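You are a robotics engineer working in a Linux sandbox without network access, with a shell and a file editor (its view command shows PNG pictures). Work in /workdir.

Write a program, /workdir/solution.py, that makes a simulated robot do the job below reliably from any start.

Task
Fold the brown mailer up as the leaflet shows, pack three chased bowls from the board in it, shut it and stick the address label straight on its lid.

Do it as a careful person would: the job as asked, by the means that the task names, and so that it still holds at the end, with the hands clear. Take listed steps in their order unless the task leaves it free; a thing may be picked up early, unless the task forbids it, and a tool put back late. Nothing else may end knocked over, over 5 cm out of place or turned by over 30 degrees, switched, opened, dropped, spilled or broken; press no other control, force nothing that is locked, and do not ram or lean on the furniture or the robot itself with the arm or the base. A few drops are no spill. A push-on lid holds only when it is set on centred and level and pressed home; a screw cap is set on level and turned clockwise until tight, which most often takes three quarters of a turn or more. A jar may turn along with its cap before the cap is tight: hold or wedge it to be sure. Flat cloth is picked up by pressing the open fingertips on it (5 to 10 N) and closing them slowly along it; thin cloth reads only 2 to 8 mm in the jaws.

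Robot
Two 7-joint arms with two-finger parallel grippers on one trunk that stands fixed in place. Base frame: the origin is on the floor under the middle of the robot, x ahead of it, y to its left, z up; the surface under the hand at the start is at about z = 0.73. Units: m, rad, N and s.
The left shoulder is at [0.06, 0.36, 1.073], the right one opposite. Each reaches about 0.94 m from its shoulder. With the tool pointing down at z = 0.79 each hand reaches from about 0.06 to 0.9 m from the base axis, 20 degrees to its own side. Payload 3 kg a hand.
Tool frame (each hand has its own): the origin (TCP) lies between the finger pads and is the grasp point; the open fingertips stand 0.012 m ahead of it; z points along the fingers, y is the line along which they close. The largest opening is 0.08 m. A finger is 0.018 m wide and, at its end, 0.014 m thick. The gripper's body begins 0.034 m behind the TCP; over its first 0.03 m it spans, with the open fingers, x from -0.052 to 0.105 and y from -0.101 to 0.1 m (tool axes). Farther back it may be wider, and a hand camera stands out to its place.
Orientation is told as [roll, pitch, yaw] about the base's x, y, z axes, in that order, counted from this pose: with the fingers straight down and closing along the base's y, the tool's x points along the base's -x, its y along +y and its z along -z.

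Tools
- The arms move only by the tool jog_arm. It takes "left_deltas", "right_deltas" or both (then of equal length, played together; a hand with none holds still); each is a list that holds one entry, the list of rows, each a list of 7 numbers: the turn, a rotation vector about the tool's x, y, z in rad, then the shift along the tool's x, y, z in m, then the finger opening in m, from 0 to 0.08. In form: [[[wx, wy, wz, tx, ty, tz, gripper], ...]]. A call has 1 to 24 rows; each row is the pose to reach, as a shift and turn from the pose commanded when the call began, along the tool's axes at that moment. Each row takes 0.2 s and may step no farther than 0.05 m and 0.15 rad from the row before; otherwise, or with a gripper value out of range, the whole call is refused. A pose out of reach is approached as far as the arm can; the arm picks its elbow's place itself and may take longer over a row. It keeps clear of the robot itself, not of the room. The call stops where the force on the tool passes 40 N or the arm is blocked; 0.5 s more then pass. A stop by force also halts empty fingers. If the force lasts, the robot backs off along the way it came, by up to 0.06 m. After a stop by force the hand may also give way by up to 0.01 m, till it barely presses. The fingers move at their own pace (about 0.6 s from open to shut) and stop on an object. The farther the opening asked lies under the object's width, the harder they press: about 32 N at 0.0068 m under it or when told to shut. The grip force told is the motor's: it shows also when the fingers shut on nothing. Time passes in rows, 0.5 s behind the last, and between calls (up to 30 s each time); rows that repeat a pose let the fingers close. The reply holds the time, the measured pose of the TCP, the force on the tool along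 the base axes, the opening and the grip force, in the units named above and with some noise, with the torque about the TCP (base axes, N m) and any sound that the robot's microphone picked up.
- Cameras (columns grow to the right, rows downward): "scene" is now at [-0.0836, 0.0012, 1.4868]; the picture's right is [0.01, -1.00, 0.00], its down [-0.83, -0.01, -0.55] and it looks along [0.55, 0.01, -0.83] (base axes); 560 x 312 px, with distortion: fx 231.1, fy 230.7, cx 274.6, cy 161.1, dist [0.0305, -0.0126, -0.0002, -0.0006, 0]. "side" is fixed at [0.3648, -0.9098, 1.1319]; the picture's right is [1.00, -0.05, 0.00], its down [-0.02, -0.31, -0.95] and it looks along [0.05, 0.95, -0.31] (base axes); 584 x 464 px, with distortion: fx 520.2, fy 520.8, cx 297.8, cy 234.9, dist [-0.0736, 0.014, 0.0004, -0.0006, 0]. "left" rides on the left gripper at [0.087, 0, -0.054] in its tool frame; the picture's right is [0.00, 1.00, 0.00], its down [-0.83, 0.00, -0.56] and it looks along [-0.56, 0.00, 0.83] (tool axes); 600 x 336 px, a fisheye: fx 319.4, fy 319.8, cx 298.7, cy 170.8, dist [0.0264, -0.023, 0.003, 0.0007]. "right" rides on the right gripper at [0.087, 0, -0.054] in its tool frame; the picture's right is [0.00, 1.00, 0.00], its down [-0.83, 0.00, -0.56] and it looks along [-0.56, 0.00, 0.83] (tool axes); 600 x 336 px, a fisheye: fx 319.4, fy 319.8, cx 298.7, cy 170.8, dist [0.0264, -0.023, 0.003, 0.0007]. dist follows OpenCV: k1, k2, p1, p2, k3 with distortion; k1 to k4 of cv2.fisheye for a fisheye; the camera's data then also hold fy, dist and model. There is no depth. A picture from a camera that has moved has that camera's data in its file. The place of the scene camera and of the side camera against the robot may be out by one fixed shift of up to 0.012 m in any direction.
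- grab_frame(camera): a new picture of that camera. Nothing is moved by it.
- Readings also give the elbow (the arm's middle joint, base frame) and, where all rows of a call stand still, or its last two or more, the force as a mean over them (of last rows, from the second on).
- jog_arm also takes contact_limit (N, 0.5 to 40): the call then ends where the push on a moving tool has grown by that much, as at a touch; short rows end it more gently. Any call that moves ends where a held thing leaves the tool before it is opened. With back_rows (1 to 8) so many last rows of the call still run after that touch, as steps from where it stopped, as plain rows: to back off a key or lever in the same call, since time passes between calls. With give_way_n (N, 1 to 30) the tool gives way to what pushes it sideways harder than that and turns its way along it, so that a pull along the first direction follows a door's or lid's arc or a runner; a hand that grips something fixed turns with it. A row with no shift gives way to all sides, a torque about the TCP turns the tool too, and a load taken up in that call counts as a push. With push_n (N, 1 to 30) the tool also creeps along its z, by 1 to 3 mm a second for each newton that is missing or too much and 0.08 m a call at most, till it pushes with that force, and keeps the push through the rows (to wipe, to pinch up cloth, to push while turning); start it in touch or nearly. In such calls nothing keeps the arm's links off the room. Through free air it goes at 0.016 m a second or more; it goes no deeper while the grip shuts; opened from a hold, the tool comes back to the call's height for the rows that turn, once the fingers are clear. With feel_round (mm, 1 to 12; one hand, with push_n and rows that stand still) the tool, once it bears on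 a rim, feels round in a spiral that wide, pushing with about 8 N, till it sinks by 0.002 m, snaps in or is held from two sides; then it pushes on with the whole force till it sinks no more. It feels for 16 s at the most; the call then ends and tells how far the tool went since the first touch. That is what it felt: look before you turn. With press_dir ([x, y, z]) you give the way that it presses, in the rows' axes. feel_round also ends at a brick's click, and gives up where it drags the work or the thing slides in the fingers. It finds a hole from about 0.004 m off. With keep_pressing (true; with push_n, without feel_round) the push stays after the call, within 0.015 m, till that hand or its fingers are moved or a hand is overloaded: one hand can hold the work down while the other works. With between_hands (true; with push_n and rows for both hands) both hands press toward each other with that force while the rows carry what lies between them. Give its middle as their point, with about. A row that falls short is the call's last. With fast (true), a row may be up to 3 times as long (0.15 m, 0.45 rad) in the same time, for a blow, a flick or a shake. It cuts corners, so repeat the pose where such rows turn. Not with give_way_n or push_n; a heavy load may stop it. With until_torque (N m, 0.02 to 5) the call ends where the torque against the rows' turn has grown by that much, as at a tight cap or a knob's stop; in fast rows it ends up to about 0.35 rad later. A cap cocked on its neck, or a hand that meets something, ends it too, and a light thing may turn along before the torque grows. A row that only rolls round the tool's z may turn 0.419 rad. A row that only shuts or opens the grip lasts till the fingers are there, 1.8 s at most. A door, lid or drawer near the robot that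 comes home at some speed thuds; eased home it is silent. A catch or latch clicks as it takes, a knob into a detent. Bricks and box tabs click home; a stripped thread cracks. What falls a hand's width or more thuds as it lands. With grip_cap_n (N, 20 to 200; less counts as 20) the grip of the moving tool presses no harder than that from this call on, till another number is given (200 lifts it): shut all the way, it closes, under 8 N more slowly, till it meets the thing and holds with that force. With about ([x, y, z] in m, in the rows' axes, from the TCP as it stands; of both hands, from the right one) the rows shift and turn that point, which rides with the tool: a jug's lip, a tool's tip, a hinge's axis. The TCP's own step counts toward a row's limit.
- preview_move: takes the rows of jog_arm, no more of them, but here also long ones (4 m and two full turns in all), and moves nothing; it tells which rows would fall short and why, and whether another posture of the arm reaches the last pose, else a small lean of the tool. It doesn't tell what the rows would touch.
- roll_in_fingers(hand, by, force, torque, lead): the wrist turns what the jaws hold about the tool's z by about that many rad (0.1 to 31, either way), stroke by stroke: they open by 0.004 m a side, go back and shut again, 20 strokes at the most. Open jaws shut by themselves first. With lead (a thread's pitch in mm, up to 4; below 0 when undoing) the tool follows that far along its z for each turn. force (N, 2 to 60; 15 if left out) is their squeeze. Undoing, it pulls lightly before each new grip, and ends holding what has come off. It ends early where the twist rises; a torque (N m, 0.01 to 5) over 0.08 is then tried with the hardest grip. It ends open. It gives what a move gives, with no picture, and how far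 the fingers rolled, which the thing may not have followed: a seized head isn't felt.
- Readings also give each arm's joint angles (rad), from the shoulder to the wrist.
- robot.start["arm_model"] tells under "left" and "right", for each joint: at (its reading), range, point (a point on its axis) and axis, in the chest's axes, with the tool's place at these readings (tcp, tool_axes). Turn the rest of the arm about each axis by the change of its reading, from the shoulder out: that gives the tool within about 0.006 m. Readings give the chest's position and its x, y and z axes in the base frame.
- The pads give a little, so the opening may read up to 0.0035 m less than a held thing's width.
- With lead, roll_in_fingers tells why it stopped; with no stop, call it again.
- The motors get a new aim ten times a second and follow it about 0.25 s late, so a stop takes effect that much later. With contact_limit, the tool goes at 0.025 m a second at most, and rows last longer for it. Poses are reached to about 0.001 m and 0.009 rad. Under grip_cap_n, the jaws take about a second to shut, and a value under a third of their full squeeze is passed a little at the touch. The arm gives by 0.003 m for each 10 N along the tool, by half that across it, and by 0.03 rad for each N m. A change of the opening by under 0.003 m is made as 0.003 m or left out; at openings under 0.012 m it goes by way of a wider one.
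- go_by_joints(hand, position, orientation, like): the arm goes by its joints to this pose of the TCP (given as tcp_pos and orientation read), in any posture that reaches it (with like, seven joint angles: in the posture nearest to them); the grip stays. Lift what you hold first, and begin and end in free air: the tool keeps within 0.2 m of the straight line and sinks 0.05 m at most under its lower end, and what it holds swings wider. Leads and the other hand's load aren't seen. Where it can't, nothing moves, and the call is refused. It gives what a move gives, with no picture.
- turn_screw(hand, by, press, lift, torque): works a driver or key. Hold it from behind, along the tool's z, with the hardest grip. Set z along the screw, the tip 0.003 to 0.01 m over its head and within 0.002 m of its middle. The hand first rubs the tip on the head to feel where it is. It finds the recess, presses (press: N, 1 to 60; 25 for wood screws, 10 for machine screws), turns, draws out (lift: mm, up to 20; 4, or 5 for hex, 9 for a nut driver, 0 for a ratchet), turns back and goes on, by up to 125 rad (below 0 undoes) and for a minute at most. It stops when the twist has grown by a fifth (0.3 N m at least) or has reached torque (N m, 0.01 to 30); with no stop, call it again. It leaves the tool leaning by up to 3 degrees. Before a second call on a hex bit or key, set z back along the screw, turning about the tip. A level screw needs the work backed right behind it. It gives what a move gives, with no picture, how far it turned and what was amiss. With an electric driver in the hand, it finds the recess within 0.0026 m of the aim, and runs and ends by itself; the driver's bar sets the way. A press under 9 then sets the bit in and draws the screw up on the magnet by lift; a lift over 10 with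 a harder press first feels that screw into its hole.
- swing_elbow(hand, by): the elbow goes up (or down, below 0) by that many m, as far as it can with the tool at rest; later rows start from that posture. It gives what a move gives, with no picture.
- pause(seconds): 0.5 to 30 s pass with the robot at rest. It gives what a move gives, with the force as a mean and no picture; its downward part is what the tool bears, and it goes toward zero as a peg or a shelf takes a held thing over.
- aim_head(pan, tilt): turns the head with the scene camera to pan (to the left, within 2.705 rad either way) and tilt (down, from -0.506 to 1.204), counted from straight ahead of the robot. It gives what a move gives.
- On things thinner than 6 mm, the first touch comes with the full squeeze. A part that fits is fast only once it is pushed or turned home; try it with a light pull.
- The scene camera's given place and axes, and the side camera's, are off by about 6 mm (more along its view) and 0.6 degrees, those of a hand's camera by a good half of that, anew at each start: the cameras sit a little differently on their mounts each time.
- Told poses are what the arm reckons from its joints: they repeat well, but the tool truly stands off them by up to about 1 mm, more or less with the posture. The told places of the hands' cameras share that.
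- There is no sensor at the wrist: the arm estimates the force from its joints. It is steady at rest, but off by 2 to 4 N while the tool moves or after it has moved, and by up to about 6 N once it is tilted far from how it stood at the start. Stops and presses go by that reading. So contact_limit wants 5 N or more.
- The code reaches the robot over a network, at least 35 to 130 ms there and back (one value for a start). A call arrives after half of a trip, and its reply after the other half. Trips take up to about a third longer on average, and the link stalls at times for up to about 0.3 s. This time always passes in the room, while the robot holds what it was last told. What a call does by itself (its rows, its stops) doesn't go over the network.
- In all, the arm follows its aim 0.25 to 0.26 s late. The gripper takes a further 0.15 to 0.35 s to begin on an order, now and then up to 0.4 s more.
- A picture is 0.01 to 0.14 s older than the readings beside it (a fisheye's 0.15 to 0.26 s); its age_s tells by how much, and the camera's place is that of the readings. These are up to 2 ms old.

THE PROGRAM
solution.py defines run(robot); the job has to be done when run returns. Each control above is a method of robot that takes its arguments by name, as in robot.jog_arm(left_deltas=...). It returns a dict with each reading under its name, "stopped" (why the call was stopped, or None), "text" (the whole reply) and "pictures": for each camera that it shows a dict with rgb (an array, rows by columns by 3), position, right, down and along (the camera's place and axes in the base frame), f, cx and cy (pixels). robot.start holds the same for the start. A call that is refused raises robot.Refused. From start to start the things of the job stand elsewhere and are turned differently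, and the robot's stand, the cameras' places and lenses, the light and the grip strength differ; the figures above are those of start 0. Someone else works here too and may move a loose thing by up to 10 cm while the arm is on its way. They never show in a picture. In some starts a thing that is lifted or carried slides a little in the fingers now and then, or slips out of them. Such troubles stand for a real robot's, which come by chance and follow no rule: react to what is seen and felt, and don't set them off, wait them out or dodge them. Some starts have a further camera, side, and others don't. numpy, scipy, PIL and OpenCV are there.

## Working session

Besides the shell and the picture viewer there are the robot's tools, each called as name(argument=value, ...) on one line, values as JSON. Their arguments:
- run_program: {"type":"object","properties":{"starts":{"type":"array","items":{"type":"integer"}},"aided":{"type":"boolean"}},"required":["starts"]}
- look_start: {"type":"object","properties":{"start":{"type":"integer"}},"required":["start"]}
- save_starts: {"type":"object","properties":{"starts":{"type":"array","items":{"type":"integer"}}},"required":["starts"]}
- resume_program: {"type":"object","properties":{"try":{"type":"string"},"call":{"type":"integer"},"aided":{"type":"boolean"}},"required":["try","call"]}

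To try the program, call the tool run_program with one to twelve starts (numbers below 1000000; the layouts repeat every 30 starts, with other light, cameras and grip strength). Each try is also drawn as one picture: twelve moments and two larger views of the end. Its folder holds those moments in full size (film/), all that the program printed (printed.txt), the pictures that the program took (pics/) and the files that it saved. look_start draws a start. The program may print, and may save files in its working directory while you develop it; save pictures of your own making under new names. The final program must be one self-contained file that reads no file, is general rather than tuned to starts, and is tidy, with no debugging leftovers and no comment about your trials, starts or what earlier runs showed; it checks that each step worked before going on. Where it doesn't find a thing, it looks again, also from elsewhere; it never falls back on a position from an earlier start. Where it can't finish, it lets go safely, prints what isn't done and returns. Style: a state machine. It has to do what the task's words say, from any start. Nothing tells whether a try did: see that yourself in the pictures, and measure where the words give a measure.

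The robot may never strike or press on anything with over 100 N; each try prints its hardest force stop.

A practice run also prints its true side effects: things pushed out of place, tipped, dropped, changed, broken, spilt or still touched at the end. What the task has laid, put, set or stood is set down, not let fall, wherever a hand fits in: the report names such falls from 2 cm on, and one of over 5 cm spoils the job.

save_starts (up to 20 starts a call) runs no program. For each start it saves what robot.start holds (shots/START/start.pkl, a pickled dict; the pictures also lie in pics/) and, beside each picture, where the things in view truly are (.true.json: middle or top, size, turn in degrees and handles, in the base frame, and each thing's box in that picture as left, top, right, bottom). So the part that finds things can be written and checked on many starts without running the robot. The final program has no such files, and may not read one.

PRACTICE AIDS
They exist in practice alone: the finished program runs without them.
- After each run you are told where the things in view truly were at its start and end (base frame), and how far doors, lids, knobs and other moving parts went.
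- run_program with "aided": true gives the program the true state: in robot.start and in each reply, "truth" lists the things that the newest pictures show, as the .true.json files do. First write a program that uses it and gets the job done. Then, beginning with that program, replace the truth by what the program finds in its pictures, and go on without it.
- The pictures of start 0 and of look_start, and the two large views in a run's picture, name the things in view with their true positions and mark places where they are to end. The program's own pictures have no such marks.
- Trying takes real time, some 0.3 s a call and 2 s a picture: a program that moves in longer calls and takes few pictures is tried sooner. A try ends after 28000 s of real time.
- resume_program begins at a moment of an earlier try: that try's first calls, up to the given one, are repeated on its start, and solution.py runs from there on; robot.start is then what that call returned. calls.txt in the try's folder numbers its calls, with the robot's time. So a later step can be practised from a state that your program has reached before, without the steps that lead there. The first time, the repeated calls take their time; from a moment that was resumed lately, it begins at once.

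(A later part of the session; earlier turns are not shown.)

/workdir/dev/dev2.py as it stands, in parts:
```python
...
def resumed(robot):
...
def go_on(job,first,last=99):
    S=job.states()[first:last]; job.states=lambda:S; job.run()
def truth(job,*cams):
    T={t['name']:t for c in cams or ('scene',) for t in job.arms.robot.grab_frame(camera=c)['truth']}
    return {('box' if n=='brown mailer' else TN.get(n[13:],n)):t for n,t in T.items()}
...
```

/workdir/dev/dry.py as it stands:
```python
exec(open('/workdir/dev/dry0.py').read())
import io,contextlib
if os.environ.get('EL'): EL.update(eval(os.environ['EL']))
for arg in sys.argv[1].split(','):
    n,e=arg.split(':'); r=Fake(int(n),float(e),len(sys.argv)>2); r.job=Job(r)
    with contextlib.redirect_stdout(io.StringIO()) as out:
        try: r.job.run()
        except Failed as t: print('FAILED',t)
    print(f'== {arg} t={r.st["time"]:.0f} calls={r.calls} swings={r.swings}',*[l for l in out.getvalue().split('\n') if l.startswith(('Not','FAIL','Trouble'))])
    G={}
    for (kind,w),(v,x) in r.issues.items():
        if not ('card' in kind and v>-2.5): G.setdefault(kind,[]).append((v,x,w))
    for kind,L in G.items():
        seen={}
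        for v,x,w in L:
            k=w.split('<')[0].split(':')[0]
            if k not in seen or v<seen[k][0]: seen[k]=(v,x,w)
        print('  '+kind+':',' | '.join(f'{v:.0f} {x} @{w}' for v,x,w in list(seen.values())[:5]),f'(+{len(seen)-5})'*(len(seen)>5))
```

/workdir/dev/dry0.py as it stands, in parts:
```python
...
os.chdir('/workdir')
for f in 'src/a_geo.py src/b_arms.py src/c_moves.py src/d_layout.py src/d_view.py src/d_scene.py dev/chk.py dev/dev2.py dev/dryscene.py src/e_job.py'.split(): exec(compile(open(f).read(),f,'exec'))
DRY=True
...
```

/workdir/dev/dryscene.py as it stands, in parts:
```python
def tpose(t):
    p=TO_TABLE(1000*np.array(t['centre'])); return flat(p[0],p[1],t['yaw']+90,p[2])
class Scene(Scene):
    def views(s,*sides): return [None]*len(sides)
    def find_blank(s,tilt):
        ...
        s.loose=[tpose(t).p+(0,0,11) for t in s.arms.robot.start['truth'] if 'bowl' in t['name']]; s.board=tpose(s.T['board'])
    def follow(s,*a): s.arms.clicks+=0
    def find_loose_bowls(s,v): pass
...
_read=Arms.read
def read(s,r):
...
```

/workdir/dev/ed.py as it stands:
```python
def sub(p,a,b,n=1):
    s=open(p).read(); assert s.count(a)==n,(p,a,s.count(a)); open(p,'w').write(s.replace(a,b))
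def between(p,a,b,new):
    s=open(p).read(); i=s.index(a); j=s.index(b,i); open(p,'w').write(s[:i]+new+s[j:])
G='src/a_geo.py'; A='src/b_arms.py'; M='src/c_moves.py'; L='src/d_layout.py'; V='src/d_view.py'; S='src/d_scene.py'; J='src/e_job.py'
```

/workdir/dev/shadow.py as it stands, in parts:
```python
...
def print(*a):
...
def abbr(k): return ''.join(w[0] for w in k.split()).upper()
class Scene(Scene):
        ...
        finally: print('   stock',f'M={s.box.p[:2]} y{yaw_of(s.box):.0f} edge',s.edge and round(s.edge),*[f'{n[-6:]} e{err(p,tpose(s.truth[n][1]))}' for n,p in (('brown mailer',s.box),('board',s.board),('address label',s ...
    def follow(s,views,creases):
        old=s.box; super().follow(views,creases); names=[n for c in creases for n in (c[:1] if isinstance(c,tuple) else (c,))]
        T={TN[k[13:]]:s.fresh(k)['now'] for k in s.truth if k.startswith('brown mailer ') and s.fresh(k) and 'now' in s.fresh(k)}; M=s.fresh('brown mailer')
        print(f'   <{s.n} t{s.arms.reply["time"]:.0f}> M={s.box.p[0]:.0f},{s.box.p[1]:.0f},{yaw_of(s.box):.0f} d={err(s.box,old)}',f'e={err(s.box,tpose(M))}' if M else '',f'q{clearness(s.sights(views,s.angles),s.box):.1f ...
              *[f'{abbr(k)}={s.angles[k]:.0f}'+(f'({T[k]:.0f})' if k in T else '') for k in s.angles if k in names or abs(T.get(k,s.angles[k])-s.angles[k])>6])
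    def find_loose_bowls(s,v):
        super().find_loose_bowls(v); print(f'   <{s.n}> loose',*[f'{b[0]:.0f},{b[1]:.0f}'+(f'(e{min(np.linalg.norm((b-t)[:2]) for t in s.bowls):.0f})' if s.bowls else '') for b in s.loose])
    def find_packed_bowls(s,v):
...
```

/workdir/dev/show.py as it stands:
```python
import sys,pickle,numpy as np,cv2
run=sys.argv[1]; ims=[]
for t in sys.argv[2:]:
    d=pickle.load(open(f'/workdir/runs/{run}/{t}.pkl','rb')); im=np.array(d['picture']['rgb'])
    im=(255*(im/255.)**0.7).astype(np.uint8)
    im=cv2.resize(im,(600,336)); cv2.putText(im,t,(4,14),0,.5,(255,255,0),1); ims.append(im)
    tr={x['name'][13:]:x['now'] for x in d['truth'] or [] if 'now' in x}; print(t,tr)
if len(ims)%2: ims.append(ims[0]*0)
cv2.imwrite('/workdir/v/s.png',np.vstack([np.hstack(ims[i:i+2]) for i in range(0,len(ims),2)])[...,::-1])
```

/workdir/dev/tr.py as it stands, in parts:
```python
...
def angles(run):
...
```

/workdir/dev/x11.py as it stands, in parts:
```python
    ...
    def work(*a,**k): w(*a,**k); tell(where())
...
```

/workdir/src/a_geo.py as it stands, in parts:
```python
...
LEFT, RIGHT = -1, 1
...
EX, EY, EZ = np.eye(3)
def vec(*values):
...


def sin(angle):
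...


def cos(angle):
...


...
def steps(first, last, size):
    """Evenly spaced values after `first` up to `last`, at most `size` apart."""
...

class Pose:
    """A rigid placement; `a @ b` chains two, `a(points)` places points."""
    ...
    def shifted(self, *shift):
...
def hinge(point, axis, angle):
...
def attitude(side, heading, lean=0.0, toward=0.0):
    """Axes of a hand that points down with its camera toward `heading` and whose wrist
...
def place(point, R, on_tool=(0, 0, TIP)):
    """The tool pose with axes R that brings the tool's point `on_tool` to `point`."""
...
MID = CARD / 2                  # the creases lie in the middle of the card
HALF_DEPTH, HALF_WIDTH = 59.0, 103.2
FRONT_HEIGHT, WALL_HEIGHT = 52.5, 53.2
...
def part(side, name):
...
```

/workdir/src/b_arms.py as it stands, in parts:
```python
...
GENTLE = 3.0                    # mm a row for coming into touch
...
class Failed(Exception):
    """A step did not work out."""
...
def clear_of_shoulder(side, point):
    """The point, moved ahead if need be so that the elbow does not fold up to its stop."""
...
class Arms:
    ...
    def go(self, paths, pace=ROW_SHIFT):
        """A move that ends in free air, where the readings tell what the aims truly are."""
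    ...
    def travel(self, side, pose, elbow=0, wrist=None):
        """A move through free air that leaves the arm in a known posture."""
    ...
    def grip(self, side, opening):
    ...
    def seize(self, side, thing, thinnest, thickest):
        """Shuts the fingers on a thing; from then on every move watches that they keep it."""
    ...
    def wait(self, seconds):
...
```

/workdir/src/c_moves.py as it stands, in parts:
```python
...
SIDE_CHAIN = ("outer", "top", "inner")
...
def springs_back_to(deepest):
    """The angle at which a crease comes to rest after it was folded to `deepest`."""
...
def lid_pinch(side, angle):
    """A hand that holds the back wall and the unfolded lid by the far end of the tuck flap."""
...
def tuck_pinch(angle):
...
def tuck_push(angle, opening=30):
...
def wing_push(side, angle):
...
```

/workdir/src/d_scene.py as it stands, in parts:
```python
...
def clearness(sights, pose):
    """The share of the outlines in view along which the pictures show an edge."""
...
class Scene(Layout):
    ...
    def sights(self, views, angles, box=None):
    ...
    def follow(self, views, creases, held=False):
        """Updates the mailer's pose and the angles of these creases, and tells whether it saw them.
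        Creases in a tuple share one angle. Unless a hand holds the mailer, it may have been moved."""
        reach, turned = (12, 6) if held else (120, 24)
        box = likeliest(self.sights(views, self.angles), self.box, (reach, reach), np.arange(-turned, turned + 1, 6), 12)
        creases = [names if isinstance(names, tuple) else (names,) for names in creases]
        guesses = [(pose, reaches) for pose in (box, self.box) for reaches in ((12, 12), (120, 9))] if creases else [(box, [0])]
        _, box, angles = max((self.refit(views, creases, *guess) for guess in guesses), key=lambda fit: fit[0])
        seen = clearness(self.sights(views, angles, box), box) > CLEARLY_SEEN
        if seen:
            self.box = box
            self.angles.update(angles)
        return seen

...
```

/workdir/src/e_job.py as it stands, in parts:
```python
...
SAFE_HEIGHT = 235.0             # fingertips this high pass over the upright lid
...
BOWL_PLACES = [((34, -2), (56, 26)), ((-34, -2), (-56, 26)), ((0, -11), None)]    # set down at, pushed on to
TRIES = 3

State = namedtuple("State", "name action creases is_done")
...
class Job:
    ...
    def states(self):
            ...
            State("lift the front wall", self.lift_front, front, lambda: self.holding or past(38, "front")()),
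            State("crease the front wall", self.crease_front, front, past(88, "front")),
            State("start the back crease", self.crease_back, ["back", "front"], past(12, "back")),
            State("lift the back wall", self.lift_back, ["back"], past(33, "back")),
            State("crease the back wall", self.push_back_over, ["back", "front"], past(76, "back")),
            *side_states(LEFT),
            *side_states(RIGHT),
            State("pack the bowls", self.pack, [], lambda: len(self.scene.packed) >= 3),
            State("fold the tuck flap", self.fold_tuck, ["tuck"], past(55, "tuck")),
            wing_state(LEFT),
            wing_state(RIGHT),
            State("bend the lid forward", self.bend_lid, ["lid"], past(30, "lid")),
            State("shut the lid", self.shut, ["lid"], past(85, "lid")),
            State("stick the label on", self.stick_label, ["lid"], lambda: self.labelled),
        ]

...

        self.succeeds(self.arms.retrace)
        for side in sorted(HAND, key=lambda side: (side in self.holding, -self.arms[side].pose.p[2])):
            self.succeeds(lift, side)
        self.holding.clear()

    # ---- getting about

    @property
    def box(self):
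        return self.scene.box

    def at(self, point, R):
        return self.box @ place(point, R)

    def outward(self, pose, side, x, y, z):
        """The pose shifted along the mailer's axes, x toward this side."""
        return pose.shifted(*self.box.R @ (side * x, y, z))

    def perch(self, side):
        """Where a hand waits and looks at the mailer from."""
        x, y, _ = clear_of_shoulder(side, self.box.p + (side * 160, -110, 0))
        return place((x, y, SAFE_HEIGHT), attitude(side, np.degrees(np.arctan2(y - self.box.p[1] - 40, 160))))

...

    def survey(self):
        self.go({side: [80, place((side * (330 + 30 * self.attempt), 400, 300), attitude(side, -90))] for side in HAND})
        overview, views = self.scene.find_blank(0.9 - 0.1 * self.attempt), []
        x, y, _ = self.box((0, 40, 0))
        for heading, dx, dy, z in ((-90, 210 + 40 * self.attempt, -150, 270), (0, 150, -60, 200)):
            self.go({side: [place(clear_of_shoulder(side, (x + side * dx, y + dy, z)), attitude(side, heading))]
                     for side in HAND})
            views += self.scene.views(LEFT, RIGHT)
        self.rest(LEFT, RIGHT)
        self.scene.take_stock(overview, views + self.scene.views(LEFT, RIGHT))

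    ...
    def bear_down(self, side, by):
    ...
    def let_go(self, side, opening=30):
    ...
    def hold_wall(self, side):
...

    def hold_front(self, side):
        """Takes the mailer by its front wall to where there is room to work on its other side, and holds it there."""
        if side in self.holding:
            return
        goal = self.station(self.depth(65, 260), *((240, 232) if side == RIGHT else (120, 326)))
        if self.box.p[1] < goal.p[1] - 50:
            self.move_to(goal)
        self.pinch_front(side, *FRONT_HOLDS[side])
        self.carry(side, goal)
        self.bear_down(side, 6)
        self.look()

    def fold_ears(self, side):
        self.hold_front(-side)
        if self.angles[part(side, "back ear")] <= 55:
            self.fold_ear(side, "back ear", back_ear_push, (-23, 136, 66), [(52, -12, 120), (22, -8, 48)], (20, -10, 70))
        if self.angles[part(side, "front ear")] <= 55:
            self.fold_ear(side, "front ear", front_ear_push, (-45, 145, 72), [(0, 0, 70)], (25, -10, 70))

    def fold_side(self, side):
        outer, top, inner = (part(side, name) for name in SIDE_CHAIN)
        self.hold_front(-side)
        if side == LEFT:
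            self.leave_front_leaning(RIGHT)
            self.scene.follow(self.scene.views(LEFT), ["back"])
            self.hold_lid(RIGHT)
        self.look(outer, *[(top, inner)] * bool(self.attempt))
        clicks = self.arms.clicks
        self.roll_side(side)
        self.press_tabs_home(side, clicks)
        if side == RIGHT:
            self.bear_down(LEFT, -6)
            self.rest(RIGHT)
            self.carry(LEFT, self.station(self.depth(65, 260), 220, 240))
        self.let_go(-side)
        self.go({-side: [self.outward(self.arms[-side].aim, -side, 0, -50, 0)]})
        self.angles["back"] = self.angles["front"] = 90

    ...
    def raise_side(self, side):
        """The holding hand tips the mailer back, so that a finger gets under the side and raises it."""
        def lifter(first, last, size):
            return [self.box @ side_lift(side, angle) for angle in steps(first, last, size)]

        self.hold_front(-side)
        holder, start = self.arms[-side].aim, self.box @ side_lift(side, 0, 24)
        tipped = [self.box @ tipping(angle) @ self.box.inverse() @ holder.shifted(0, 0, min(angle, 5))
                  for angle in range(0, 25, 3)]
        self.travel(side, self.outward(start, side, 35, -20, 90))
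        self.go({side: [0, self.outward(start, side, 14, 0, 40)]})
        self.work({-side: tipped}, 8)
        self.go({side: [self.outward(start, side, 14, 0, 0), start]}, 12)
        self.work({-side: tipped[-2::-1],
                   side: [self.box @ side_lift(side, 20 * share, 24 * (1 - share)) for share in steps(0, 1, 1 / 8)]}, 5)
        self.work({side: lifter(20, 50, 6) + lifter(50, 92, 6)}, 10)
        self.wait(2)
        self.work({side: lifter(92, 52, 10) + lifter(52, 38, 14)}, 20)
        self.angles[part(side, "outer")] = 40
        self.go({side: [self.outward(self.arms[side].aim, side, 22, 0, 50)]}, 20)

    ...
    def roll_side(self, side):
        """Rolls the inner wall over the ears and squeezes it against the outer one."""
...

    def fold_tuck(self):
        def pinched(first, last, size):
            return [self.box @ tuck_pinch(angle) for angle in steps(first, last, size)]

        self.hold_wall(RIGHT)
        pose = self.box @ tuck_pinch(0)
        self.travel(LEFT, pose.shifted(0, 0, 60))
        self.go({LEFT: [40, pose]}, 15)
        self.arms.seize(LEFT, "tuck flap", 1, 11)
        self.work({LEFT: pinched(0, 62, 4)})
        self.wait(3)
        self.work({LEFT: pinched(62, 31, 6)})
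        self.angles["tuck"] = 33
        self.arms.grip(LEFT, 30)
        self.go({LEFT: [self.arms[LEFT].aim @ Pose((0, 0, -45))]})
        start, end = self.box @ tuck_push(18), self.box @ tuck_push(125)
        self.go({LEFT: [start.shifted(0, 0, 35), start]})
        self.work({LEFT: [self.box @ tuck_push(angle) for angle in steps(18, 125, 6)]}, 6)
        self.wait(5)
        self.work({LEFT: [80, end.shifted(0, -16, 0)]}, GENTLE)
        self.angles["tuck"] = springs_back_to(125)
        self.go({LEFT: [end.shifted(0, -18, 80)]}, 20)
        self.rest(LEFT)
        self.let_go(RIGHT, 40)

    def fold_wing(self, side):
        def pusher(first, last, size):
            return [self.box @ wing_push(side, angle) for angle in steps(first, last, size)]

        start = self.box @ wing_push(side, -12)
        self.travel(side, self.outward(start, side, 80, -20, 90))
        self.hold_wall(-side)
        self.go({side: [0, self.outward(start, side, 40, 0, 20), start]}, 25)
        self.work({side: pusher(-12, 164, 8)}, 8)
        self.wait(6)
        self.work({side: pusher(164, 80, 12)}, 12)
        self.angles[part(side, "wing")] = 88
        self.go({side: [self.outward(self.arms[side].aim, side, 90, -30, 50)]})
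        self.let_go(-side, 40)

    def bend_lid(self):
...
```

```bash
cd /workdir; cat > /tmp/e.py <<'E'
exec(open('dev/ed.py').read())
sub(S,'''for reaches in ((12, 12), (120, 9))] if creases else [(box, [0])]''','''for reaches in ((12, 12), (120, 9))]''')
between(J,'    def perch(','    def survey(','''    def perch(self, side, farther=0):
        """Where a hand waits and looks at the mailer from."""
        x, y, _ = clear_of_shoulder(side, self.box.p + (side * (160 + farther), -110, 0))
        heading = np.degrees(np.arctan2(y - self.box.p[1] - 40, 160 + farther))
        return place((x, y, SAFE_HEIGHT + farther), attitude(side, heading))

    def rest(self, *sides):
        for side in sides:
            self.travel(side, self.perch(side))

    def look(self, *creases):
        """Looks at the mailer with the hands that do not hold it, and again from farther off if need be."""
        sides = [side for side in (RIGHT, LEFT) if side not in self.holding]
        for farther in (0, 70):
            for side in sides:
                self.travel(side, self.perch(side, farther))
            if self.scene.follow(self.scene.views(*sides), creases, bool(self.holding)):
                return
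        raise Failed("the mailer is not to be seen")

''')
sub(J,'''    def hold_front(self, side):''','''    def hold_front(self, side, *creases):''')
sub(J,'''        self.bear_down(side, 6)
        self.look()
''','''        self.bear_down(side, 6)
        self.look(*creases)
''')
sub(J,'''        self.hold_front(-side)
        if side == LEFT:
''','''        sprung_open = [outer, (top, inner)] * bool(self.attempt)
        self.hold_front(-side, *sprung_open)
        if side == LEFT:
''')
sub(J,'''self.look(outer, *[(top, inner)] * bool(self.attempt))''','''self.look(*sprung_open or [outer])''')
sub(J,'''self.angles[part(side, "outer")] = 40''','''self.angles[part(side, "outer")] = 43''')
sub(J,'''    def at(self, point, R):''','''    @property
    def lid(self):
        """The mailer's frame, tipped along with the lid where that has been bent off upright."""
        return self.box @ hinge(vec(0, HALF_DEPTH, MID + WALL_HEIGHT), EX, self.angles["lid"])

    def at(self, point, R):''')
sub(J,'''attitude(side, -90))
        self.travel(side, pose.shifted(0, 0, 80))
        self.go({side: [40, pose]}, 16)''','''attitude(side, -90, self.angles["lid"], -90))
        self.travel(side, pose.shifted(0, 0, 80))
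        self.go({side: [40, pose]}, 16)''')
between(J,'    def fold_tuck(','    def fold_wing(','''    def fold_tuck(self):
        self.hold_wall(RIGHT)
        if self.attempt:
            self.look_at_tuck()
        if self.angles["tuck"] < TUCK_STARTED:
            self.start_tuck()
            self.look_at_tuck()
        if self.angles["tuck"] < TUCK_STARTED:
            raise Failed("the tuck flap has not taken a bend")
        self.push_tuck_over()
        self.look_at_tuck()
        self.rest(LEFT)
        self.let_go(RIGHT, 40)

    def look_at_tuck(self):
        """The tuck flap stands too high to be seen from the perches."""
        self.travel(LEFT, self.at((-60, 40, SAFE_HEIGHT + 25), attitude(LEFT, 0)))
        self.arms.grip(LEFT, 80)
        if not self.scene.follow(self.scene.views(LEFT), ["tuck", "lid"], held=True):
            raise Failed("the tuck flap is not to be seen")
        if self.angles["lid"] < 7:
            self.angles["lid"] = 0

    def start_tuck(self):
        def pinched(first, last, size):
            return [self.lid @ tuck_pinch(angle) for angle in steps(first, last, size)]

        first = self.angles["tuck"]
        pose = self.lid @ tuck_pinch(first)
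        self.travel(LEFT, pose @ Pose((0, 0, -60)))
        self.go({LEFT: [40, pose]}, 15)
        self.arms.seize(LEFT, "tuck flap", 1, 11)
        self.work({LEFT: pinched(first, 62, 4)})
        self.wait(3)
        self.work({LEFT: pinched(62, 31, 6)})
        self.angles["tuck"] = 31
        self.arms.grip(LEFT, 30)
        clear = self.arms[LEFT].aim @ Pose((0, 0, -45))
        self.go({LEFT: [clear, clear.shifted(0, 0, 45)]}, 20)

    def push_tuck_over(self):
        first = min(self.angles["tuck"], 50) - 13
        start, end = self.lid @ tuck_push(first), self.lid @ tuck_push(125)
        self.go({LEFT: [30, start.shifted(0, 0, 45), start]}, 15)
        self.work({LEFT: [self.lid @ tuck_push(angle) for angle in steps(first, 125, 6)]}, 6)
        self.wait(5)
        self.work({LEFT: [80, self.outward(end, LEFT, 0, -16, 0)]}, GENTLE)
        self.angles["tuck"] = springs_back_to(125)
        self.go({LEFT: [self.outward(end, LEFT, 0, -18, 90)]}, 20)

''')
sub(J,'''self.fold_tuck, ["tuck"], past''','''self.fold_tuck, [], past''')
sub(J,'''[self.box @ wing_push(side, angle) for''','''[self.lid @ wing_push(side, angle) for''')
sub(J,'''start = self.box @ wing_push(side, -12)''','''start = self.lid @ wing_push(side, -12)''')
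sub(J,'''TRIES = 3
''','''TUCK_STARTED = 22               # bent this far, the tuck flap yields to a push before the lid does
TRIES = 3
''')
sub('dev/shadow.py','''    def follow(s,views,creases):
        old=s.box; super().follow(views,creases);''','''    def follow(s,views,creases,held=False):
        old=s.box; seen=super().follow(views,creases,held);''')
sub('dev/shadow.py','''f'q{clearness(s.sights(views,s.angles),s.box):.1f}',''','''f'q{clearness(s.sights(views,s.angles),s.box):.1f}'+' NOT SEEN'*(not seen),''')
sub('dev/shadow.py','''-s.angles[k])>6])
''','''-s.angles[k])>6])
        return seen
''')
sub('dev/dryscene.py','def follow(s,*a): s.arms.clicks+=0','def follow(s,*a,**k): return True')
E
python3 /tmp/e.py; cat > dev/x15.py <<'E'
def run(robot):
    job=resumed(robot)
    go_on(job,13,17)
E
dev/res 107_start66 772.5 x15.py; (python3 dev/dry.py 0:215,21:515 card 2>&1 | tail -30)
```

```text
try 107_start66 call 432 t 772.2 look:4<succeeds:2
== 0:215 t=874 calls=284 swings=128
  card right: -3 front:tip @let_go:4<crease_front:17 | -3 right wing:body @lift_back:8<succeeds:2 | -19 right inner:body @press_tabs_home:10<fold_side:11 
  leaflet right: -43  @lift_back:8<succeeds:2 
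  card left: -19 left inner:body @press_tabs_home:10<fold_side:11 
  sinks: -44 right @look:5<succeeds:2 
  feeder right: 11  @raise_side:12<succeeds:2 | 10  @take_label:12<stick_label:8 
  gap: 19 body/body @start_tuck:9<fold_tuck:5 
  leaflet left: -5  @shut:20<succeeds:2 
== 21:515 t=822 calls=278 swings=109
  card right: -3 front:tip @let_go:4<crease_front:17 | -3 right wing:body @lift_back:8<succeeds:2 | -19 right inner:body @press_tabs_home:10<fold_side:11 
  feeder right: 14  @lift_back:8<succeeds:2 | 12  @fold_wing:7<succeeds:2 | 10  @take_label:12<stick_label:8 
  limit left: 0 j7 @fold_ear:10<fold_ears:5 | 0 j6 @start_tuck:9<fold_tuck:5 
  card left: -19 left inner:body @press_tabs_home:10<fold_side:11 
  REACH left: -2 [ 1.7  1.1 -1.2  2.4  0.  -0.5 -0.4] @start_tuck:9<fold_tuck:5 
  gap: 19 body/body @start_tuck:9<fold_tuck:5 | 14 fork/body @shut:14<succeeds:2 
```

resume_program(try="107_start66", call=432, aided=true)

```text
start 66: the program ran to its end; ended at 945 s after 95 calls; force stops 1, the hardest at 44 N; side effects: none; picture: runs/109_start66/film.png
truly, at the start (base frame, m): brown mailer middle [0.538, -0.015, 0.731], turned -80.0 degrees; chased bowl middle [0.618, 0.39, 0.751], turned -91.0 degrees; brown mailer inside top [0.542, -0.014, 0.733], turned -80.0 degrees; chased bowl middle [0.523, 0.392, 0.751], turned -91.0 degrees; chased bowl middle [0.713, 0.388, 0.751], turned -91.0 degrees; address label middle [0.506, -0.34, 0.805], turned -116.0 degrees; board middle [0.618, 0.39, 0.735], turned -91.0 degrees; brown mailer right outer wall middle [0.561, -0.142, 0.731], turned to -0.0 degrees (shut 90.0, open 0.0); brown mailer right wall top middle [0.566, -0.172, 0.731], turned to 0.0 degrees (shut 90.0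, open 0.0); brown mailer right back ear middle [0.643, -0.123, 0.731], turned to 0.0 degrees (shut 90.0, open 0.0); brown mailer right inner wall middle [0.572, -0.201, 0.731], turned to 0.0 degrees (shut 90.0, open 0.0); brown mailer right front ear middle [0.477, -0.154, 0.731], turned to -0.0 degrees (shut 90.0, open 0.0); brown mailer back wall middle [0.622, 0.001, 0.731], turned to -0.0 degrees (shut 90.0, open 0.0); brown mailer front wall middle [0.454, -0.03, 0.731], turned to 0.0 degrees (shut 90.0, open 0.0); brown mailer right lid wing middle [0.726, -0.093, 0.731], turned to 0.0 degrees (shut 90.0, open 0.0); brown mailer lid middle [0.704, 0.016, 0.731], turned to -0.0 degrees (shut 90.0, open 0.0)
truly, at the end (base frame, m): brown mailer middle [0.507, 0.003, 0.731], turned -89.0 degrees; chased bowl middle [0.533, -0.045, 0.744], turned -76.0 degrees; brown mailer inside top [0.511, 0.003, 0.733], turned -89.0 degrees; chased bowl middle [0.528, 0.05, 0.744], turned -105.0 degrees; chased bowl middle [0.497, -0.005, 0.744], turned -88.0 degrees; address label middle [0.506, -0.34, 0.805], turned -116.0 degrees; brown mailer left lid wing middle [0.546, 0.096, 0.844], turned to 87.7 degrees (shut 90.0, open 0.0); brown mailer right lid wing middle [0.568, -0.107, 0.844], turned to 0.8 degrees (shut 90.0, open 0.0); brown mailer tuck flap middle [0.545, 0.004, 0.905], turned to 75.2 degrees (shut 90.0, open 0.0); brown mailer left inner wall middle [0.506, 0.134, 0.777], turned to 63.2 degrees (shut 90.0, open 0.0); brown mailer right wall top middle [0.509, -0.097, 0.785], turned to 81.0 degrees (shut 90.0, open 0.0); brown mailer left front ear middle [0.473, 0.105, 0.757], turned to 83.7 degrees (shut 90.0, open 0.0); brown mailer left wall top middle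 [0.505, 0.154, 0.758], turned to 55.2 degrees (shut 90.0, open 0.0); brown mailer right outer wall middle [0.509, -0.1, 0.758], turned to 89.5 degrees (shut 90.0, open 0.0); brown mailer right inner wall middle [0.509, -0.093, 0.76], turned to 98.2 degrees (shut 90.0, open 0.0); brown mailer left outer wall middle [0.506, 0.13, 0.743], turned to 26.2 degrees (shut 90.0, open 0.0)
truly, parts that move: brown mailer right outer wall turns from 90 (shut) to 0 (open) degrees: -0 at the start, -0 to 90.4 on the way, 89.5 at the end; brown mailer right wall top turns from 90 (shut) to 0 (open) degrees: 0 at the start, 0 to 81 on the way, 81 at the end; brown mailer right back ear turns from 90 (shut) to 0 (open) degrees: 0 at the start, 0 to 0 on the way, 0 at the end; brown mailer right inner wall turns from 90 (shut) to 0 (open) degrees: 0 at the start, 0 to 99.9 on the way, 98.2 at the end; brown mailer right front ear turns from 90 (shut) to 0 (open) degrees: -0 at the start, -0 to -0 on the way, -0 at the end; brown mailer back wall turns from 90 (shut) to 0 (open) degrees: -0 at the start, -0 to 90.9 on the way, 90.1 at the end; brown mailer front wall turns from 90 (shut) to 0 (open) degrees: 0 at the start, 0 to 90.1 on the way, 90.1 at the end; brown mailer right lid wing turns from 90 (shut) to 0 (open) degrees: 0 at the start, 0 to 0.9 on the way, 0.8 at the end
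```

```bash
cd /workdir; dev/o 109_start66 190; ls runs/109_start66; python3 dev/show.py 109_start66 p01_left p02_left p03_right p04_left
```

```text
fold the tuck flap, attempt 1
   !! heard: click, click t=778 hold_wall:4<fold_tuck:1
   <1 t800> M=2,502,0 d=0,2,0 e=1,1,0 q0.9 L=0(1) T=29(30) RT=90(80) RI=90(100)
   <2 t820> M=8,502,1 d=6,0,0 e=7,1,1 q0.8 L=2(0) T=84(75) RT=90(80) RI=90(100)
   <4 t831> M=1,501,1 d=-7,-1,-0 e=-0,1,1 q0.7 T=84(75) LO=89(46) LT=90(55) LI=90(63) RT=90(80) RI=90(99)
fold the left wing, attempt 1
   <6 t870> M=0,504,0 d=-0,3,-0 e=-1,1,0 q0.7 T=84(75) LW=88(90) LO=89(42) LT=90(55) LI=90(63) RT=90(81) RI=90(98)
fold the right wing, attempt 1
   !! stopped in row 5 (left hand): the force on the tool passed its limit at 44 N 
Trouble: stopped in row 5 (left hand): the force on the tool passed its limit at 44 N 
   <8 t894> M=1,504,-0 d=0,0,-0 e=-0,1,-0 q0.6 T=84(75) LO=89(39) LT=90(55) LI=90(63) RW=0(1) RT=90(81) RI=90(98)
fold the right wing, attempt 2
Trouble: the side wall is not in the fingers
   <10 t919> M=-1,506,0 d=-2,2,0 e=-0,1,0 q0.7 T=84(75) LFE=90(83) LO=89(27) LT=90(55) LI=90(63) RW=0(1) RT=90(81) RI=90(98)
fold the right wing, attempt 3
Trouble: the side wall is not in the fingers
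   <12 t944> M=-3,508,1 d=-2,2,1 e=0,1,0 q0.7 T=84(75) LFE=90(84) LO=89(26) LT=90(55) LI=90(63) RW=0(1) RT=90(81) RI=90(98)
Not done: fold the right wing; bend the lid forward
calls.txt
film
film.png
log.pkl
out.txt
p01_left.pkl
p02_left.pkl
p03_right.pkl
p04_left.pkl
p05_right.pkl
p06_left.pkl
p07_right.pkl
p08_left.pkl
p09_right.pkl
p10_left.pkl
p11_right.pkl
p12_left.pkl
pics
printed.txt
solution.py
p01_left {'right wall top': 80.5, 'right inner wall': 99.9, 'right outer wall': 89.9, 'tuck flap': 30.2, 'front wall': 89.4, 'right lid wing': 0.8, 'back wall': 88.9, 'lid': 1.4, 'left lid wing': -1.2, 'left front ear': 85.8}
p02_left {'right wall top': 80.5, 'right inner wall': 99.9, 'right outer wall': 89.8, 'front wall': 89.4, 'tuck flap': 75.4, 'right lid wing': 0.8, 'back wall': 90.9, 'lid': 0.3, 'left lid wing': -1.2, 'left front ear': 85.8}
p03_right {'left lid wing': -1.2, 'right lid wing': 0.8, 'tuck flap': 75.4, 'left inner wall': 63.1, 'right wall top': 80.5, 'left wall top': 55.1, 'left front ear': 85.8, 'right outer wall': 89.5, 'left outer wall': 45.6, 'right inner wall': 98.6}
p04_left {'left lid wing': -1.2, 'right lid wing': 0.8, 'tuck flap': 75.4, 'left inner wall': 63.1, 'right wall top': 80.5, 'left wall top': 55.1, 'left front ear': 85.8, 'right outer wall': 89.5, 'left outer wall': 45.6, 'right inner wall': 98.6}
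```

View /workdir/v/s.png

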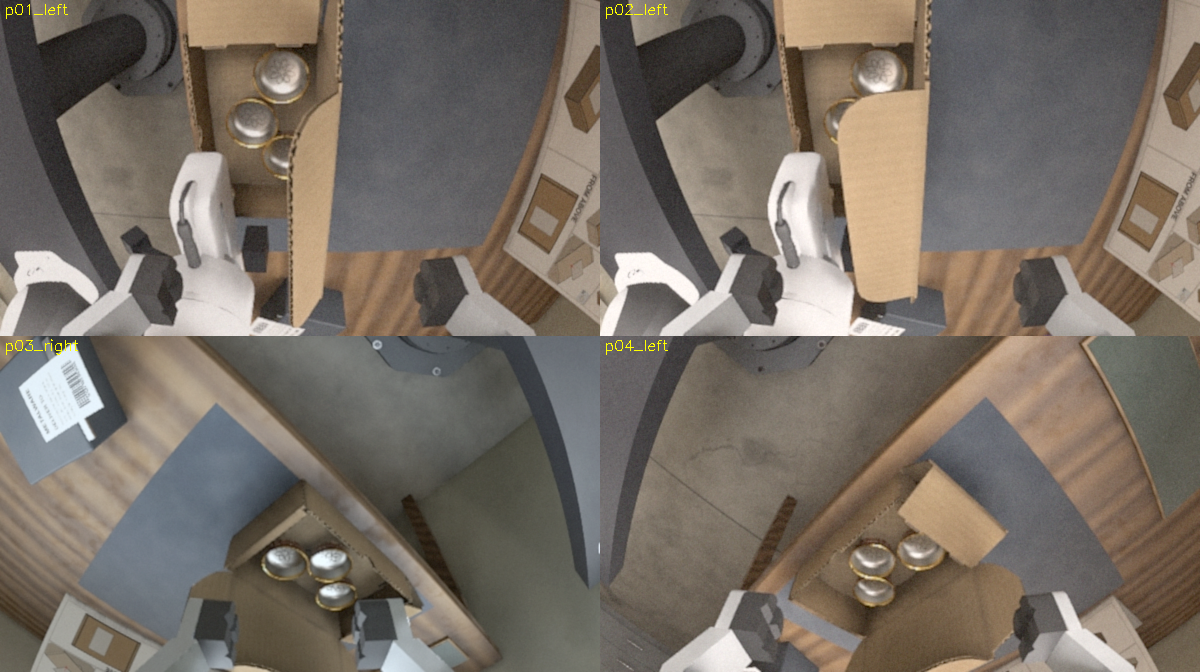

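```bash
cd /workdir; cat > dev/x16.py <<'E'
def foot(job,tag,cams=('scene','right')):
    T=truth(job,*cams); a=[T.get('left '+k,{}).get('now') for k in SIDE_CHAIN]; h=job.arms[LEFT]; s=''
    if None in a:
        T.update(truth(job,'left')); a=[T.get('left '+k,{}).get('now') for k in SIDE_CHAIN]
    if None not in a:
        c=np.cumsum(a); s=f'foot x={103.2+np.dot((53.2,6.7,54.4),cos(c)):.2f} z={1.5+np.dot((53.2,6.7,54.4),sin(c)):.2f}'
    print(tag,a,s,f'w={h.width:.1f} F={h.force} z={h.pose.p[2]:.1f}',*[f"{abbr(k)}={T[k]['now']}" for k in ('front','back','left front ear','left back ear') if k in T],'box',T.get('box',{}).get('yaw'),T.get('box',{}).get('tilt'))
def run(robot):
    job=self=resumed(robot); side=LEFT
    def astride(z, twist=0):
        return self.at((side * 100, -5, z), attitude(side, twist - 90))
    self.roll_side(side); foot(job,'squeezed')
    for twist in (0,15,18):
        self.arms.grip(side, 15)
        self.go({side: [astride(14)]}, GENTLE); foot(job,'open15')
        self.arms.grip(side, 10); foot(job,'10')
        self.work({side: [astride(8)]}, GENTLE); foot(job,'down8')
        for a in range(0,twist,3):
            self.work({side: [astride(8, angle) for angle in steps(a, a+3, 0.7)]}, GENTLE); foot(job,f'tw{a+3}')
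            if self.arms.clicks: return
        self.work({side: [astride(8)]}, GENTLE)
        self.work({side: [astride(3)]}, 2)
        self.wait(1); foot(job,'pressed')
        self.work({side: [astride(13)]}, GENTLE)
        if self.arms.clicks: return
E
dev/res 107_start55 383 x16.py
```

```text
try 107_start55 call 199 t 383.4 look:4<fold_side:7
```

resume_program(try="107_start55", call=199, aided=true)

```text
start 55: the program ran to its end; ended at 468 s after 101 calls; force stops 0; side effects: parcel flap is still touched; parcel left side is still touched; parcel left inner is still touched; parcel left roll is still touched; picture: runs/110_start55/film.png
truly, at the start (base frame, m): brown mailer middle [0.497, 0.009, 0.731], turned -113.0 degrees; chased bowl middle [0.642, 0.38, 0.751], turned -65.0 degrees; brown mailer inside top [0.501, 0.008, 0.733], turned -113.0 degrees; chased bowl middle [0.47, 0.301, 0.751], turned -65.0 degrees; chased bowl middle [0.556, 0.34, 0.751], turned -65.0 degrees; address label middle [0.44, -0.308, 0.805], turned -113.0 degrees; board middle [0.556, 0.34, 0.735], turned -65.0 degrees; brown mailer right front ear middle [0.371, -0.075, 0.731], turned to -0.0 degrees (shut 90.0, open 0.0); brown mailer right outer wall middle [0.447, -0.111, 0.731], turned to -0.0 degrees (shut 90.0, open 0.0); brown mailer right wall top middle [0.435, -0.138, 0.731], turned to 0.0 degrees (shut 90.0, open 0.0); brown mailer left front ear middle [0.467, 0.158, 0.731], turned to -0.0 degrees (shut 90.0, open 0.0); brown mailer front wall middle [0.418, 0.042, 0.731], turned to 0.0 degrees (shut 90.0, open 0.0); brown mailer right inner wall middle [0.424, -0.165, 0.731], turned to 0.0 degrees (shut 90.0, open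 0.0); brown mailer left inner wall middle [0.57, 0.184, 0.731], turned to 0.0 degrees (shut 90.0, open 0.0); brown mailer left wall top middle [0.558, 0.157, 0.731], turned to 0.0 degrees (shut 90.0, open 0.0); brown mailer right back ear middle [0.526, -0.139, 0.731], turned to 0.0 degrees (shut 90.0, open 0.0)
truly, at the end (base frame, m): brown mailer middle [0.498, -0.021, 0.732], turned -89.0 degrees; chased bowl middle [0.642, 0.38, 0.751], turned -65.0 degrees; brown mailer inside top [0.502, -0.021, 0.733], turned -89.0 degrees; chased bowl middle [0.469, 0.301, 0.751], turned -65.0 degrees; chased bowl middle [0.556, 0.341, 0.751], turned -65.0 degrees; address label middle [0.44, -0.308, 0.805], turned -113.0 degrees; brown mailer left outer wall middle [0.496, 0.082, 0.759], turned to 90.0 degrees (shut 90.0, open 0.0); brown mailer left inner wall middle [0.496, 0.076, 0.761], turned to 110.5 degrees (shut 90.0, open 0.0); brown mailer left front ear middle [0.463, 0.078, 0.757], turned to 89.6 degrees (shut 90.0, open 0.0); brown mailer left wall top middle [0.496, 0.079, 0.786], turned to 69.6 degrees (shut 90.0, open 0.0); brown mailer left back ear middle [0.528, 0.08, 0.756], turned to 89.6 degrees (shut 90.0, open 0.0); brown mailer tuck flap middle [0.548, -0.02, 0.922], turned to -0.2 degrees (shut 90.0, open 0.0); brown mailer lid middle [0.552, -0.02, 0.842], turned to 2.1 degrees (shut 90.0, open 0.0); brown mailer left lid wing middle [0.55, 0.091, 0.843], turned to 0.4 degrees (shut 90.0, open 0.0); brown mailer front wall middle [0.44, -0.022, 0.758], turned to 91.3 degrees (shut 90.0, open 0.0); brown mailer back wall middle [0.556, -0.02, 0.758], turned to 91.6 degrees (shut 90.0, open 0.0)
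truly, parts that move: brown mailer right front ear turns from 90 (shut) to 0 (open) degrees: -0 at the start, -61.8 to -0 on the way, -31.1 at the end; brown mailer right outer wall turns from 90 (shut) to 0 (open) degrees: -0 at the start, -0 to 0.4 on the way, 0.4 at the end; brown mailer right wall top turns from 90 (shut) to 0 (open) degrees: 0 at the start, 0 to 0 on the way, 0 at the end; brown mailer left front ear turns from 90 (shut) to 0 (open) degrees: -0 at the start, -61.8 to 144.6 on the way, 89.6 at the end; brown mailer front wall turns from 90 (shut) to 0 (open) degrees: 0 at the start, 0 to 157.5 on the way, 91.3 at the end; brown mailer right inner wall turns from 90 (shut) to 0 (open) degrees: 0 at the start, 0 to 0 on the way, -0 at the end; brown mailer left inner wall turns from 90 (shut) to 0 (open) degrees: 0 at the start, 0 to 110.8 on the way, 110.5 at the end; brown mailer left wall top turns from 90 (shut) to 0 (open) degrees: 0 at the start, -0.1 to 98.9 on the way, 69.6 at the end
```

```bash
cd /workdir; cat runs/110_start55/out.txt | cut -c1-200
```

```text
squeezed [90.1, 69.5, 110.5] foot x=96.92 z=2.64 w=9.2 F=[-2.2  0.6  0.1] z=26.4 F=91.3 LFE=89.6 LBE=89.6 box -89.0 0
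open15 [89.3, 71.9, 101.2] foot x=90.31 z=2.93 w=15.8 F=[ 4.3  1.  -2.8] z=26.5 F=91.3 B=91.5 LFE=89.5 LBE=89.5 box -89.0 0
10 [89.8, 69.7, 107.8] foot x=94.55 z=2.71 w=11.0 F=[ 3.2  3.2 -2.3] z=26.6 F=91.3 B=91.6 LFE=89.6 LBE=89.6 box -89.0 0
down8 [89.8, 69.8, 107.8] foot x=94.64 z=2.69 w=11.0 F=[4.6 1.7 7.6] z=24.0 F=91.3 B=91.6 LFE=89.6 LBE=89.6 box -89.0 0
pressed [89.8, 69.9, 107.8] foot x=94.73 z=2.68 w=11.0 F=[ 1.  -2.4 20.1] z=23.8 F=91.3 B=91.6 LFE=89.6 LBE=89.6 box -89.0 0
open15 [89.8, 69.7, 107.7] foot x=94.45 z=2.71 w=15.2 F=[ 2.2  1.  -3.3] z=25.8 F=91.3 LFE=89.6 LBE=89.6 box -89.0 0
10 [89.8, 69.7, 107.8] foot x=94.55 z=2.71 w=11.0 F=[ 2.2  0.9 -1.4] z=26.1 F=91.3 LFE=89.6 LBE=89.6 box -89.0 0
down8 [89.8, 69.7, 107.8] foot x=94.55 z=2.71 w=11.2 F=[-1.7 -0.5  9.6] z=24.1 F=91.3 B=91.6 LFE=89.6 LBE=89.6 box -89.0 0
tw3 [89.8, 69.8, 107.8] foot x=94.64 z=2.69 w=11.5 F=[-2.2 -1.9 10.1] z=24.0 F=91.3 B=91.6 LFE=89.6 LBE=89.6 box -89.0 0
tw6 [89.8, 69.7, 107.9] foot x=94.64 z=2.70 w=12.3 F=[-2.1 -1.8  9.6] z=23.8 F=91.3 B=91.6 LFE=89.6 LBE=89.6 box -89.0 0
tw9 [89.8, 69.6, 108.5] foot x=95.12 z=2.69 w=12.7 F=[-0.8  0.7 10.1] z=23.8 F=91.3 B=91.6 LFE=89.6 LBE=89.6 box -89.0 0
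tw12 [89.9, 69.4, 109.2] foot x=95.60 z=2.69 w=13.0 F=[-3.4 -1.  10.4] z=23.8 F=91.3 B=91.6 LFE=89.6 LBE=89.6 box -89.0 0
tw15 [90.0, 69.9, 110.2] foot x=97.00 z=2.60 w=13.2 F=[-4.   1.  11.1] z=23.8 F=91.3 LFE=89.6 LBE=89.6 box -89.0 0
pressed [89.8, 71.1, 107.7] foot x=95.73 z=2.51 w=10.5 F=[-4.8 -1.3 21.1] z=23.6 F=91.3 B=91.6 LFE=89.6 LBE=89.6 box -89.0 0
   !! stopped in row 4 (left hand): the held thing left the tool; the commanded pose is now the measured one t=442 
open15 [89.6, 69.7, 105.8] foot x=92.66 z=2.87 w=15.0 F=[ 1.   1.3 -1.4] z=25.5 F=91.3 B=91.6 LFE=89.5 LBE=89.5 box -89.0 0
10 [89.7, 69.7, 107.4] foot x=94.17 z=2.74 w=11.2 F=[ 1.1  1.1 -1.4] z=25.8 F=91.3 B=91.6 LFE=89.6 LBE=89.6 box -89.0 0
down8 [89.7, 69.8, 107.4] foot x=94.26 z=2.73 w=11.5 F=[ 1.2 -1.1  9. ] z=24.0 F=91.3 B=91.6 LFE=89.6 LBE=89.6 box -89.0 0
tw3 [89.8, 69.8, 107.5] foot x=94.35 z=2.70 w=11.8 F=[ 1.2 -0.2  7.4] z=24.0 F=91.3 B=91.6 LFE=89.6 LBE=89.6 box -89.0 0
tw6 [89.8, 69.7, 108.1] foot x=94.83 z=2.69 w=12.3 F=[ 1.5 -0.4  7. ] z=24.0 F=91.3 B=91.6 LFE=89.6 LBE=89.6 box -89.0 0
tw9 [89.9, 69.4, 109.2] foot x=95.60 z=2.69 w=12.5 F=[1.9 0.1 7. ] z=24.0 F=91.3 B=91.6 LFE=89.6 LBE=89.6 box -89.0 0
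tw12 [90.0, 69.8, 110.2] foot x=96.91 z=2.61 w=12.5 F=[-0.4 -1.3  7. ] z=24.0 F=91.3 B=91.6 LFE=89.6 LBE=89.6 box -89.0 0
tw15 [90.0, 69.8, 110.3] foot x=97.01 z=2.61 w=13.5 F=[0.9 2.5 6.2] z=24.0 F=91.3 B=91.6 LFE=89.6 LBE=89.6 box -89.0 0
tw18 [90.0, 69.7, 110.4] foot x=97.01 z=2.62 w=14.3 F=[2.2 2.7 6.7] z=23.9 F=91.3 B=91.6 LFE=89.6 LBE=89.6 box -89.0 0
   !! stopped in row 3 (left hand): the held thing left the tool; the commanded pose is now the measured one t=462 
pressed [90.0, 69.5, 110.5] foot x=96.92 z=2.65 w=9.2 F=[-3.8 -3.6 17.8] z=24.0 F=91.3 B=91.6 LFE=89.6 LBE=89.6 box -89.0 0
```

```bash
cd /workdir; cat > dev/x16h.py <<'E'
def foot(job,tag,cams=('scene','right')):
    T=truth(job,*cams); a=[T.get('left '+k,{}).get('now') for k in SIDE_CHAIN]; h=job.arms[LEFT]; s=''
    if None not in a:
        c=np.cumsum(a); s=f'foot x={103.2+np.dot((53.2,6.7,54.4),cos(c)):.2f} z={1.5+np.dot((53.2,6.7,54.4),sin(c)):.2f}'
    print(tag,a,s,f'w={h.width:.1f} F={h.force} z={h.pose.p[2]:.1f}',*[f"{abbr(k)}={T[k]['now']}" for k in ('front','back','lid') if k in T],'box',T.get('box',{}).get('yaw'),T.get('box',{}).get('tilt'))
def cycle(self,twist,side=LEFT):
    def astride(z, twist=0):
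        return self.at((side * 100, -5, z), attitude(side, twist - 90))
    self.arms.grip(side, 15)
    self.go({side: [astride(14)]}, GENTLE)
    self.arms.grip(side, 10)
    self.work({side: [astride(8)]}, GENTLE); foot(self,'down8')
    for a in range(0,twist,5):
        self.work({side: [astride(8, angle) for angle in steps(a, a+5, 0.7)]}, GENTLE); foot(self,f'tw{a+5}')
        if self.arms.clicks: return True
    self.work({side: [astride(8)]}, GENTLE)
    self.work({side: [astride(3)]}, 2)
    self.wait(1); foot(self,'pressed')
    self.work({side: [astride(13)]}, GENTLE)
    return self.arms.clicks
def lean(self,angle):
    self.work({RIGHT:[(self.box @ lid_pinch(RIGHT, angle)).shifted(0, 0, -4)]},2); foot(self,f'lean{angle}')
E
cat dev/x16h.py > dev/x16.py; cat >> dev/x16.py <<'E'
def run(robot):
    job=self=resumed(robot); side=LEFT
    self.roll_side(side); foot(job,'squeezed')
    self.arms.grip(side, 15)
    lean(self,90); lean(self,87)
    if self.arms.clicks or cycle(self,15): return
    lean(self,84)
    cycle(self,15)
E
dev/res 107_start55 383 x16.py
```

```text
try 107_start55 call 199 t 383.4 look:4<fold_side:7
```

resume_program(try="107_start55", call=199, aided=true)

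```text
start 55: the program ran to its end; ended at 428 s after 38 calls; force stops 0; side effects: parcel flap is still touched; parcel left side is still touched; parcel left inner is still touched; parcel left roll is still touched; picture: runs/111_start55/film.png
truly, at the start (base frame, m): brown mailer middle [0.497, 0.009, 0.731], turned -113.0 degrees; chased bowl middle [0.642, 0.38, 0.751], turned -65.0 degrees; brown mailer inside top [0.501, 0.008, 0.733], turned -113.0 degrees; chased bowl middle [0.47, 0.301, 0.751], turned -65.0 degrees; chased bowl middle [0.556, 0.34, 0.751], turned -65.0 degrees; address label middle [0.44, -0.308, 0.805], turned -113.0 degrees; board middle [0.556, 0.34, 0.735], turned -65.0 degrees; brown mailer right front ear middle [0.371, -0.075, 0.731], turned to -0.0 degrees (shut 90.0, open 0.0); brown mailer right outer wall middle [0.447, -0.111, 0.731], turned to -0.0 degrees (shut 90.0, open 0.0); brown mailer right wall top middle [0.435, -0.138, 0.731], turned to 0.0 degrees (shut 90.0, open 0.0); brown mailer left front ear middle [0.467, 0.158, 0.731], turned to -0.0 degrees (shut 90.0, open 0.0); brown mailer front wall middle [0.418, 0.042, 0.731], turned to 0.0 degrees (shut 90.0, open 0.0); brown mailer right inner wall middle [0.424, -0.165, 0.731], turned to 0.0 degrees (shut 90.0, open 0.0); brown mailer left inner wall middle [0.57, 0.184, 0.731], turned to 0.0 degrees (shut 90.0, open 0.0); brown mailer left wall top middle [0.558, 0.157, 0.731], turned to 0.0 degrees (shut 90.0, open 0.0); brown mailer right back ear middle [0.526, -0.139, 0.731], turned to 0.0 degrees (shut 90.0, open 0.0)
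truly, at the end (base frame, m): brown mailer middle [0.499, -0.021, 0.731], turned -89.0 degrees; chased bowl middle [0.642, 0.38, 0.751], turned -65.0 degrees; brown mailer inside top [0.503, -0.02, 0.733], turned -89.0 degrees; chased bowl middle [0.469, 0.301, 0.751], turned -65.0 degrees; chased bowl middle [0.556, 0.341, 0.751], turned -65.0 degrees; address label middle [0.44, -0.308, 0.805], turned -113.0 degrees; brown mailer left outer wall middle [0.497, 0.083, 0.758], turned to 89.9 degrees (shut 90.0, open 0.0); brown mailer left inner wall middle [0.497, 0.076, 0.76], turned to 100.4 degrees (shut 90.0, open 0.0); brown mailer left front ear middle [0.465, 0.079, 0.756], turned to 89.6 degrees (shut 90.0, open 0.0); brown mailer left wall top middle [0.497, 0.079, 0.785], turned to 80.0 degrees (shut 90.0, open 0.0); brown mailer tuck flap middle [0.568, -0.019, 0.922], turned to 0.5 degrees (shut 90.0, open 0.0); brown mailer left back ear middle [0.531, 0.08, 0.758], turned to 89.6 degrees (shut 90.0, open 0.0); brown mailer lid middle [0.564, -0.019, 0.842], turned to -0.2 degrees (shut 90.0, open 0.0); brown mailer left lid wing middle [0.562, 0.092, 0.843], turned to 0.4 degrees (shut 90.0, open 0.0); brown mailer front wall middle [0.44, -0.022, 0.758], turned to 91.3 degrees (shut 90.0, open 0.0); brown mailer right lid wing middle [0.566, -0.131, 0.843], turned to 0.7 degrees (shut 90.0, open 0.0)
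truly, parts that move: brown mailer right front ear turns from 90 (shut) to 0 (open) degrees: -0 at the start, -0 to -0 on the way, -0 at the end; brown mailer right outer wall turns from 90 (shut) to 0 (open) degrees: -0 at the start, -0 to 0.4 on the way, 0.4 at the end; brown mailer right wall top turns from 90 (shut) to 0 (open) degrees: 0 at the start, 0 to 0 on the way, 0 at the end; brown mailer left front ear turns from 90 (shut) to 0 (open) degrees: -0 at the start, -0 to 90 on the way, 89.6 at the end; brown mailer front wall turns from 90 (shut) to 0 (open) degrees: 0 at the start, 0 to 92.3 on the way, 91.3 at the end; brown mailer right inner wall turns from 90 (shut) to 0 (open) degrees: 0 at the start, 0 to 0 on the way, 0 at the end; brown mailer left inner wall turns from 90 (shut) to 0 (open) degrees: 0 at the start, 0 to 110.1 on the way, 100.4 at the end; brown mailer left wall top turns from 90 (shut) to 0 (open) degrees: 0 at the start, 0 to 98.6 on the way, 80 at the end
```

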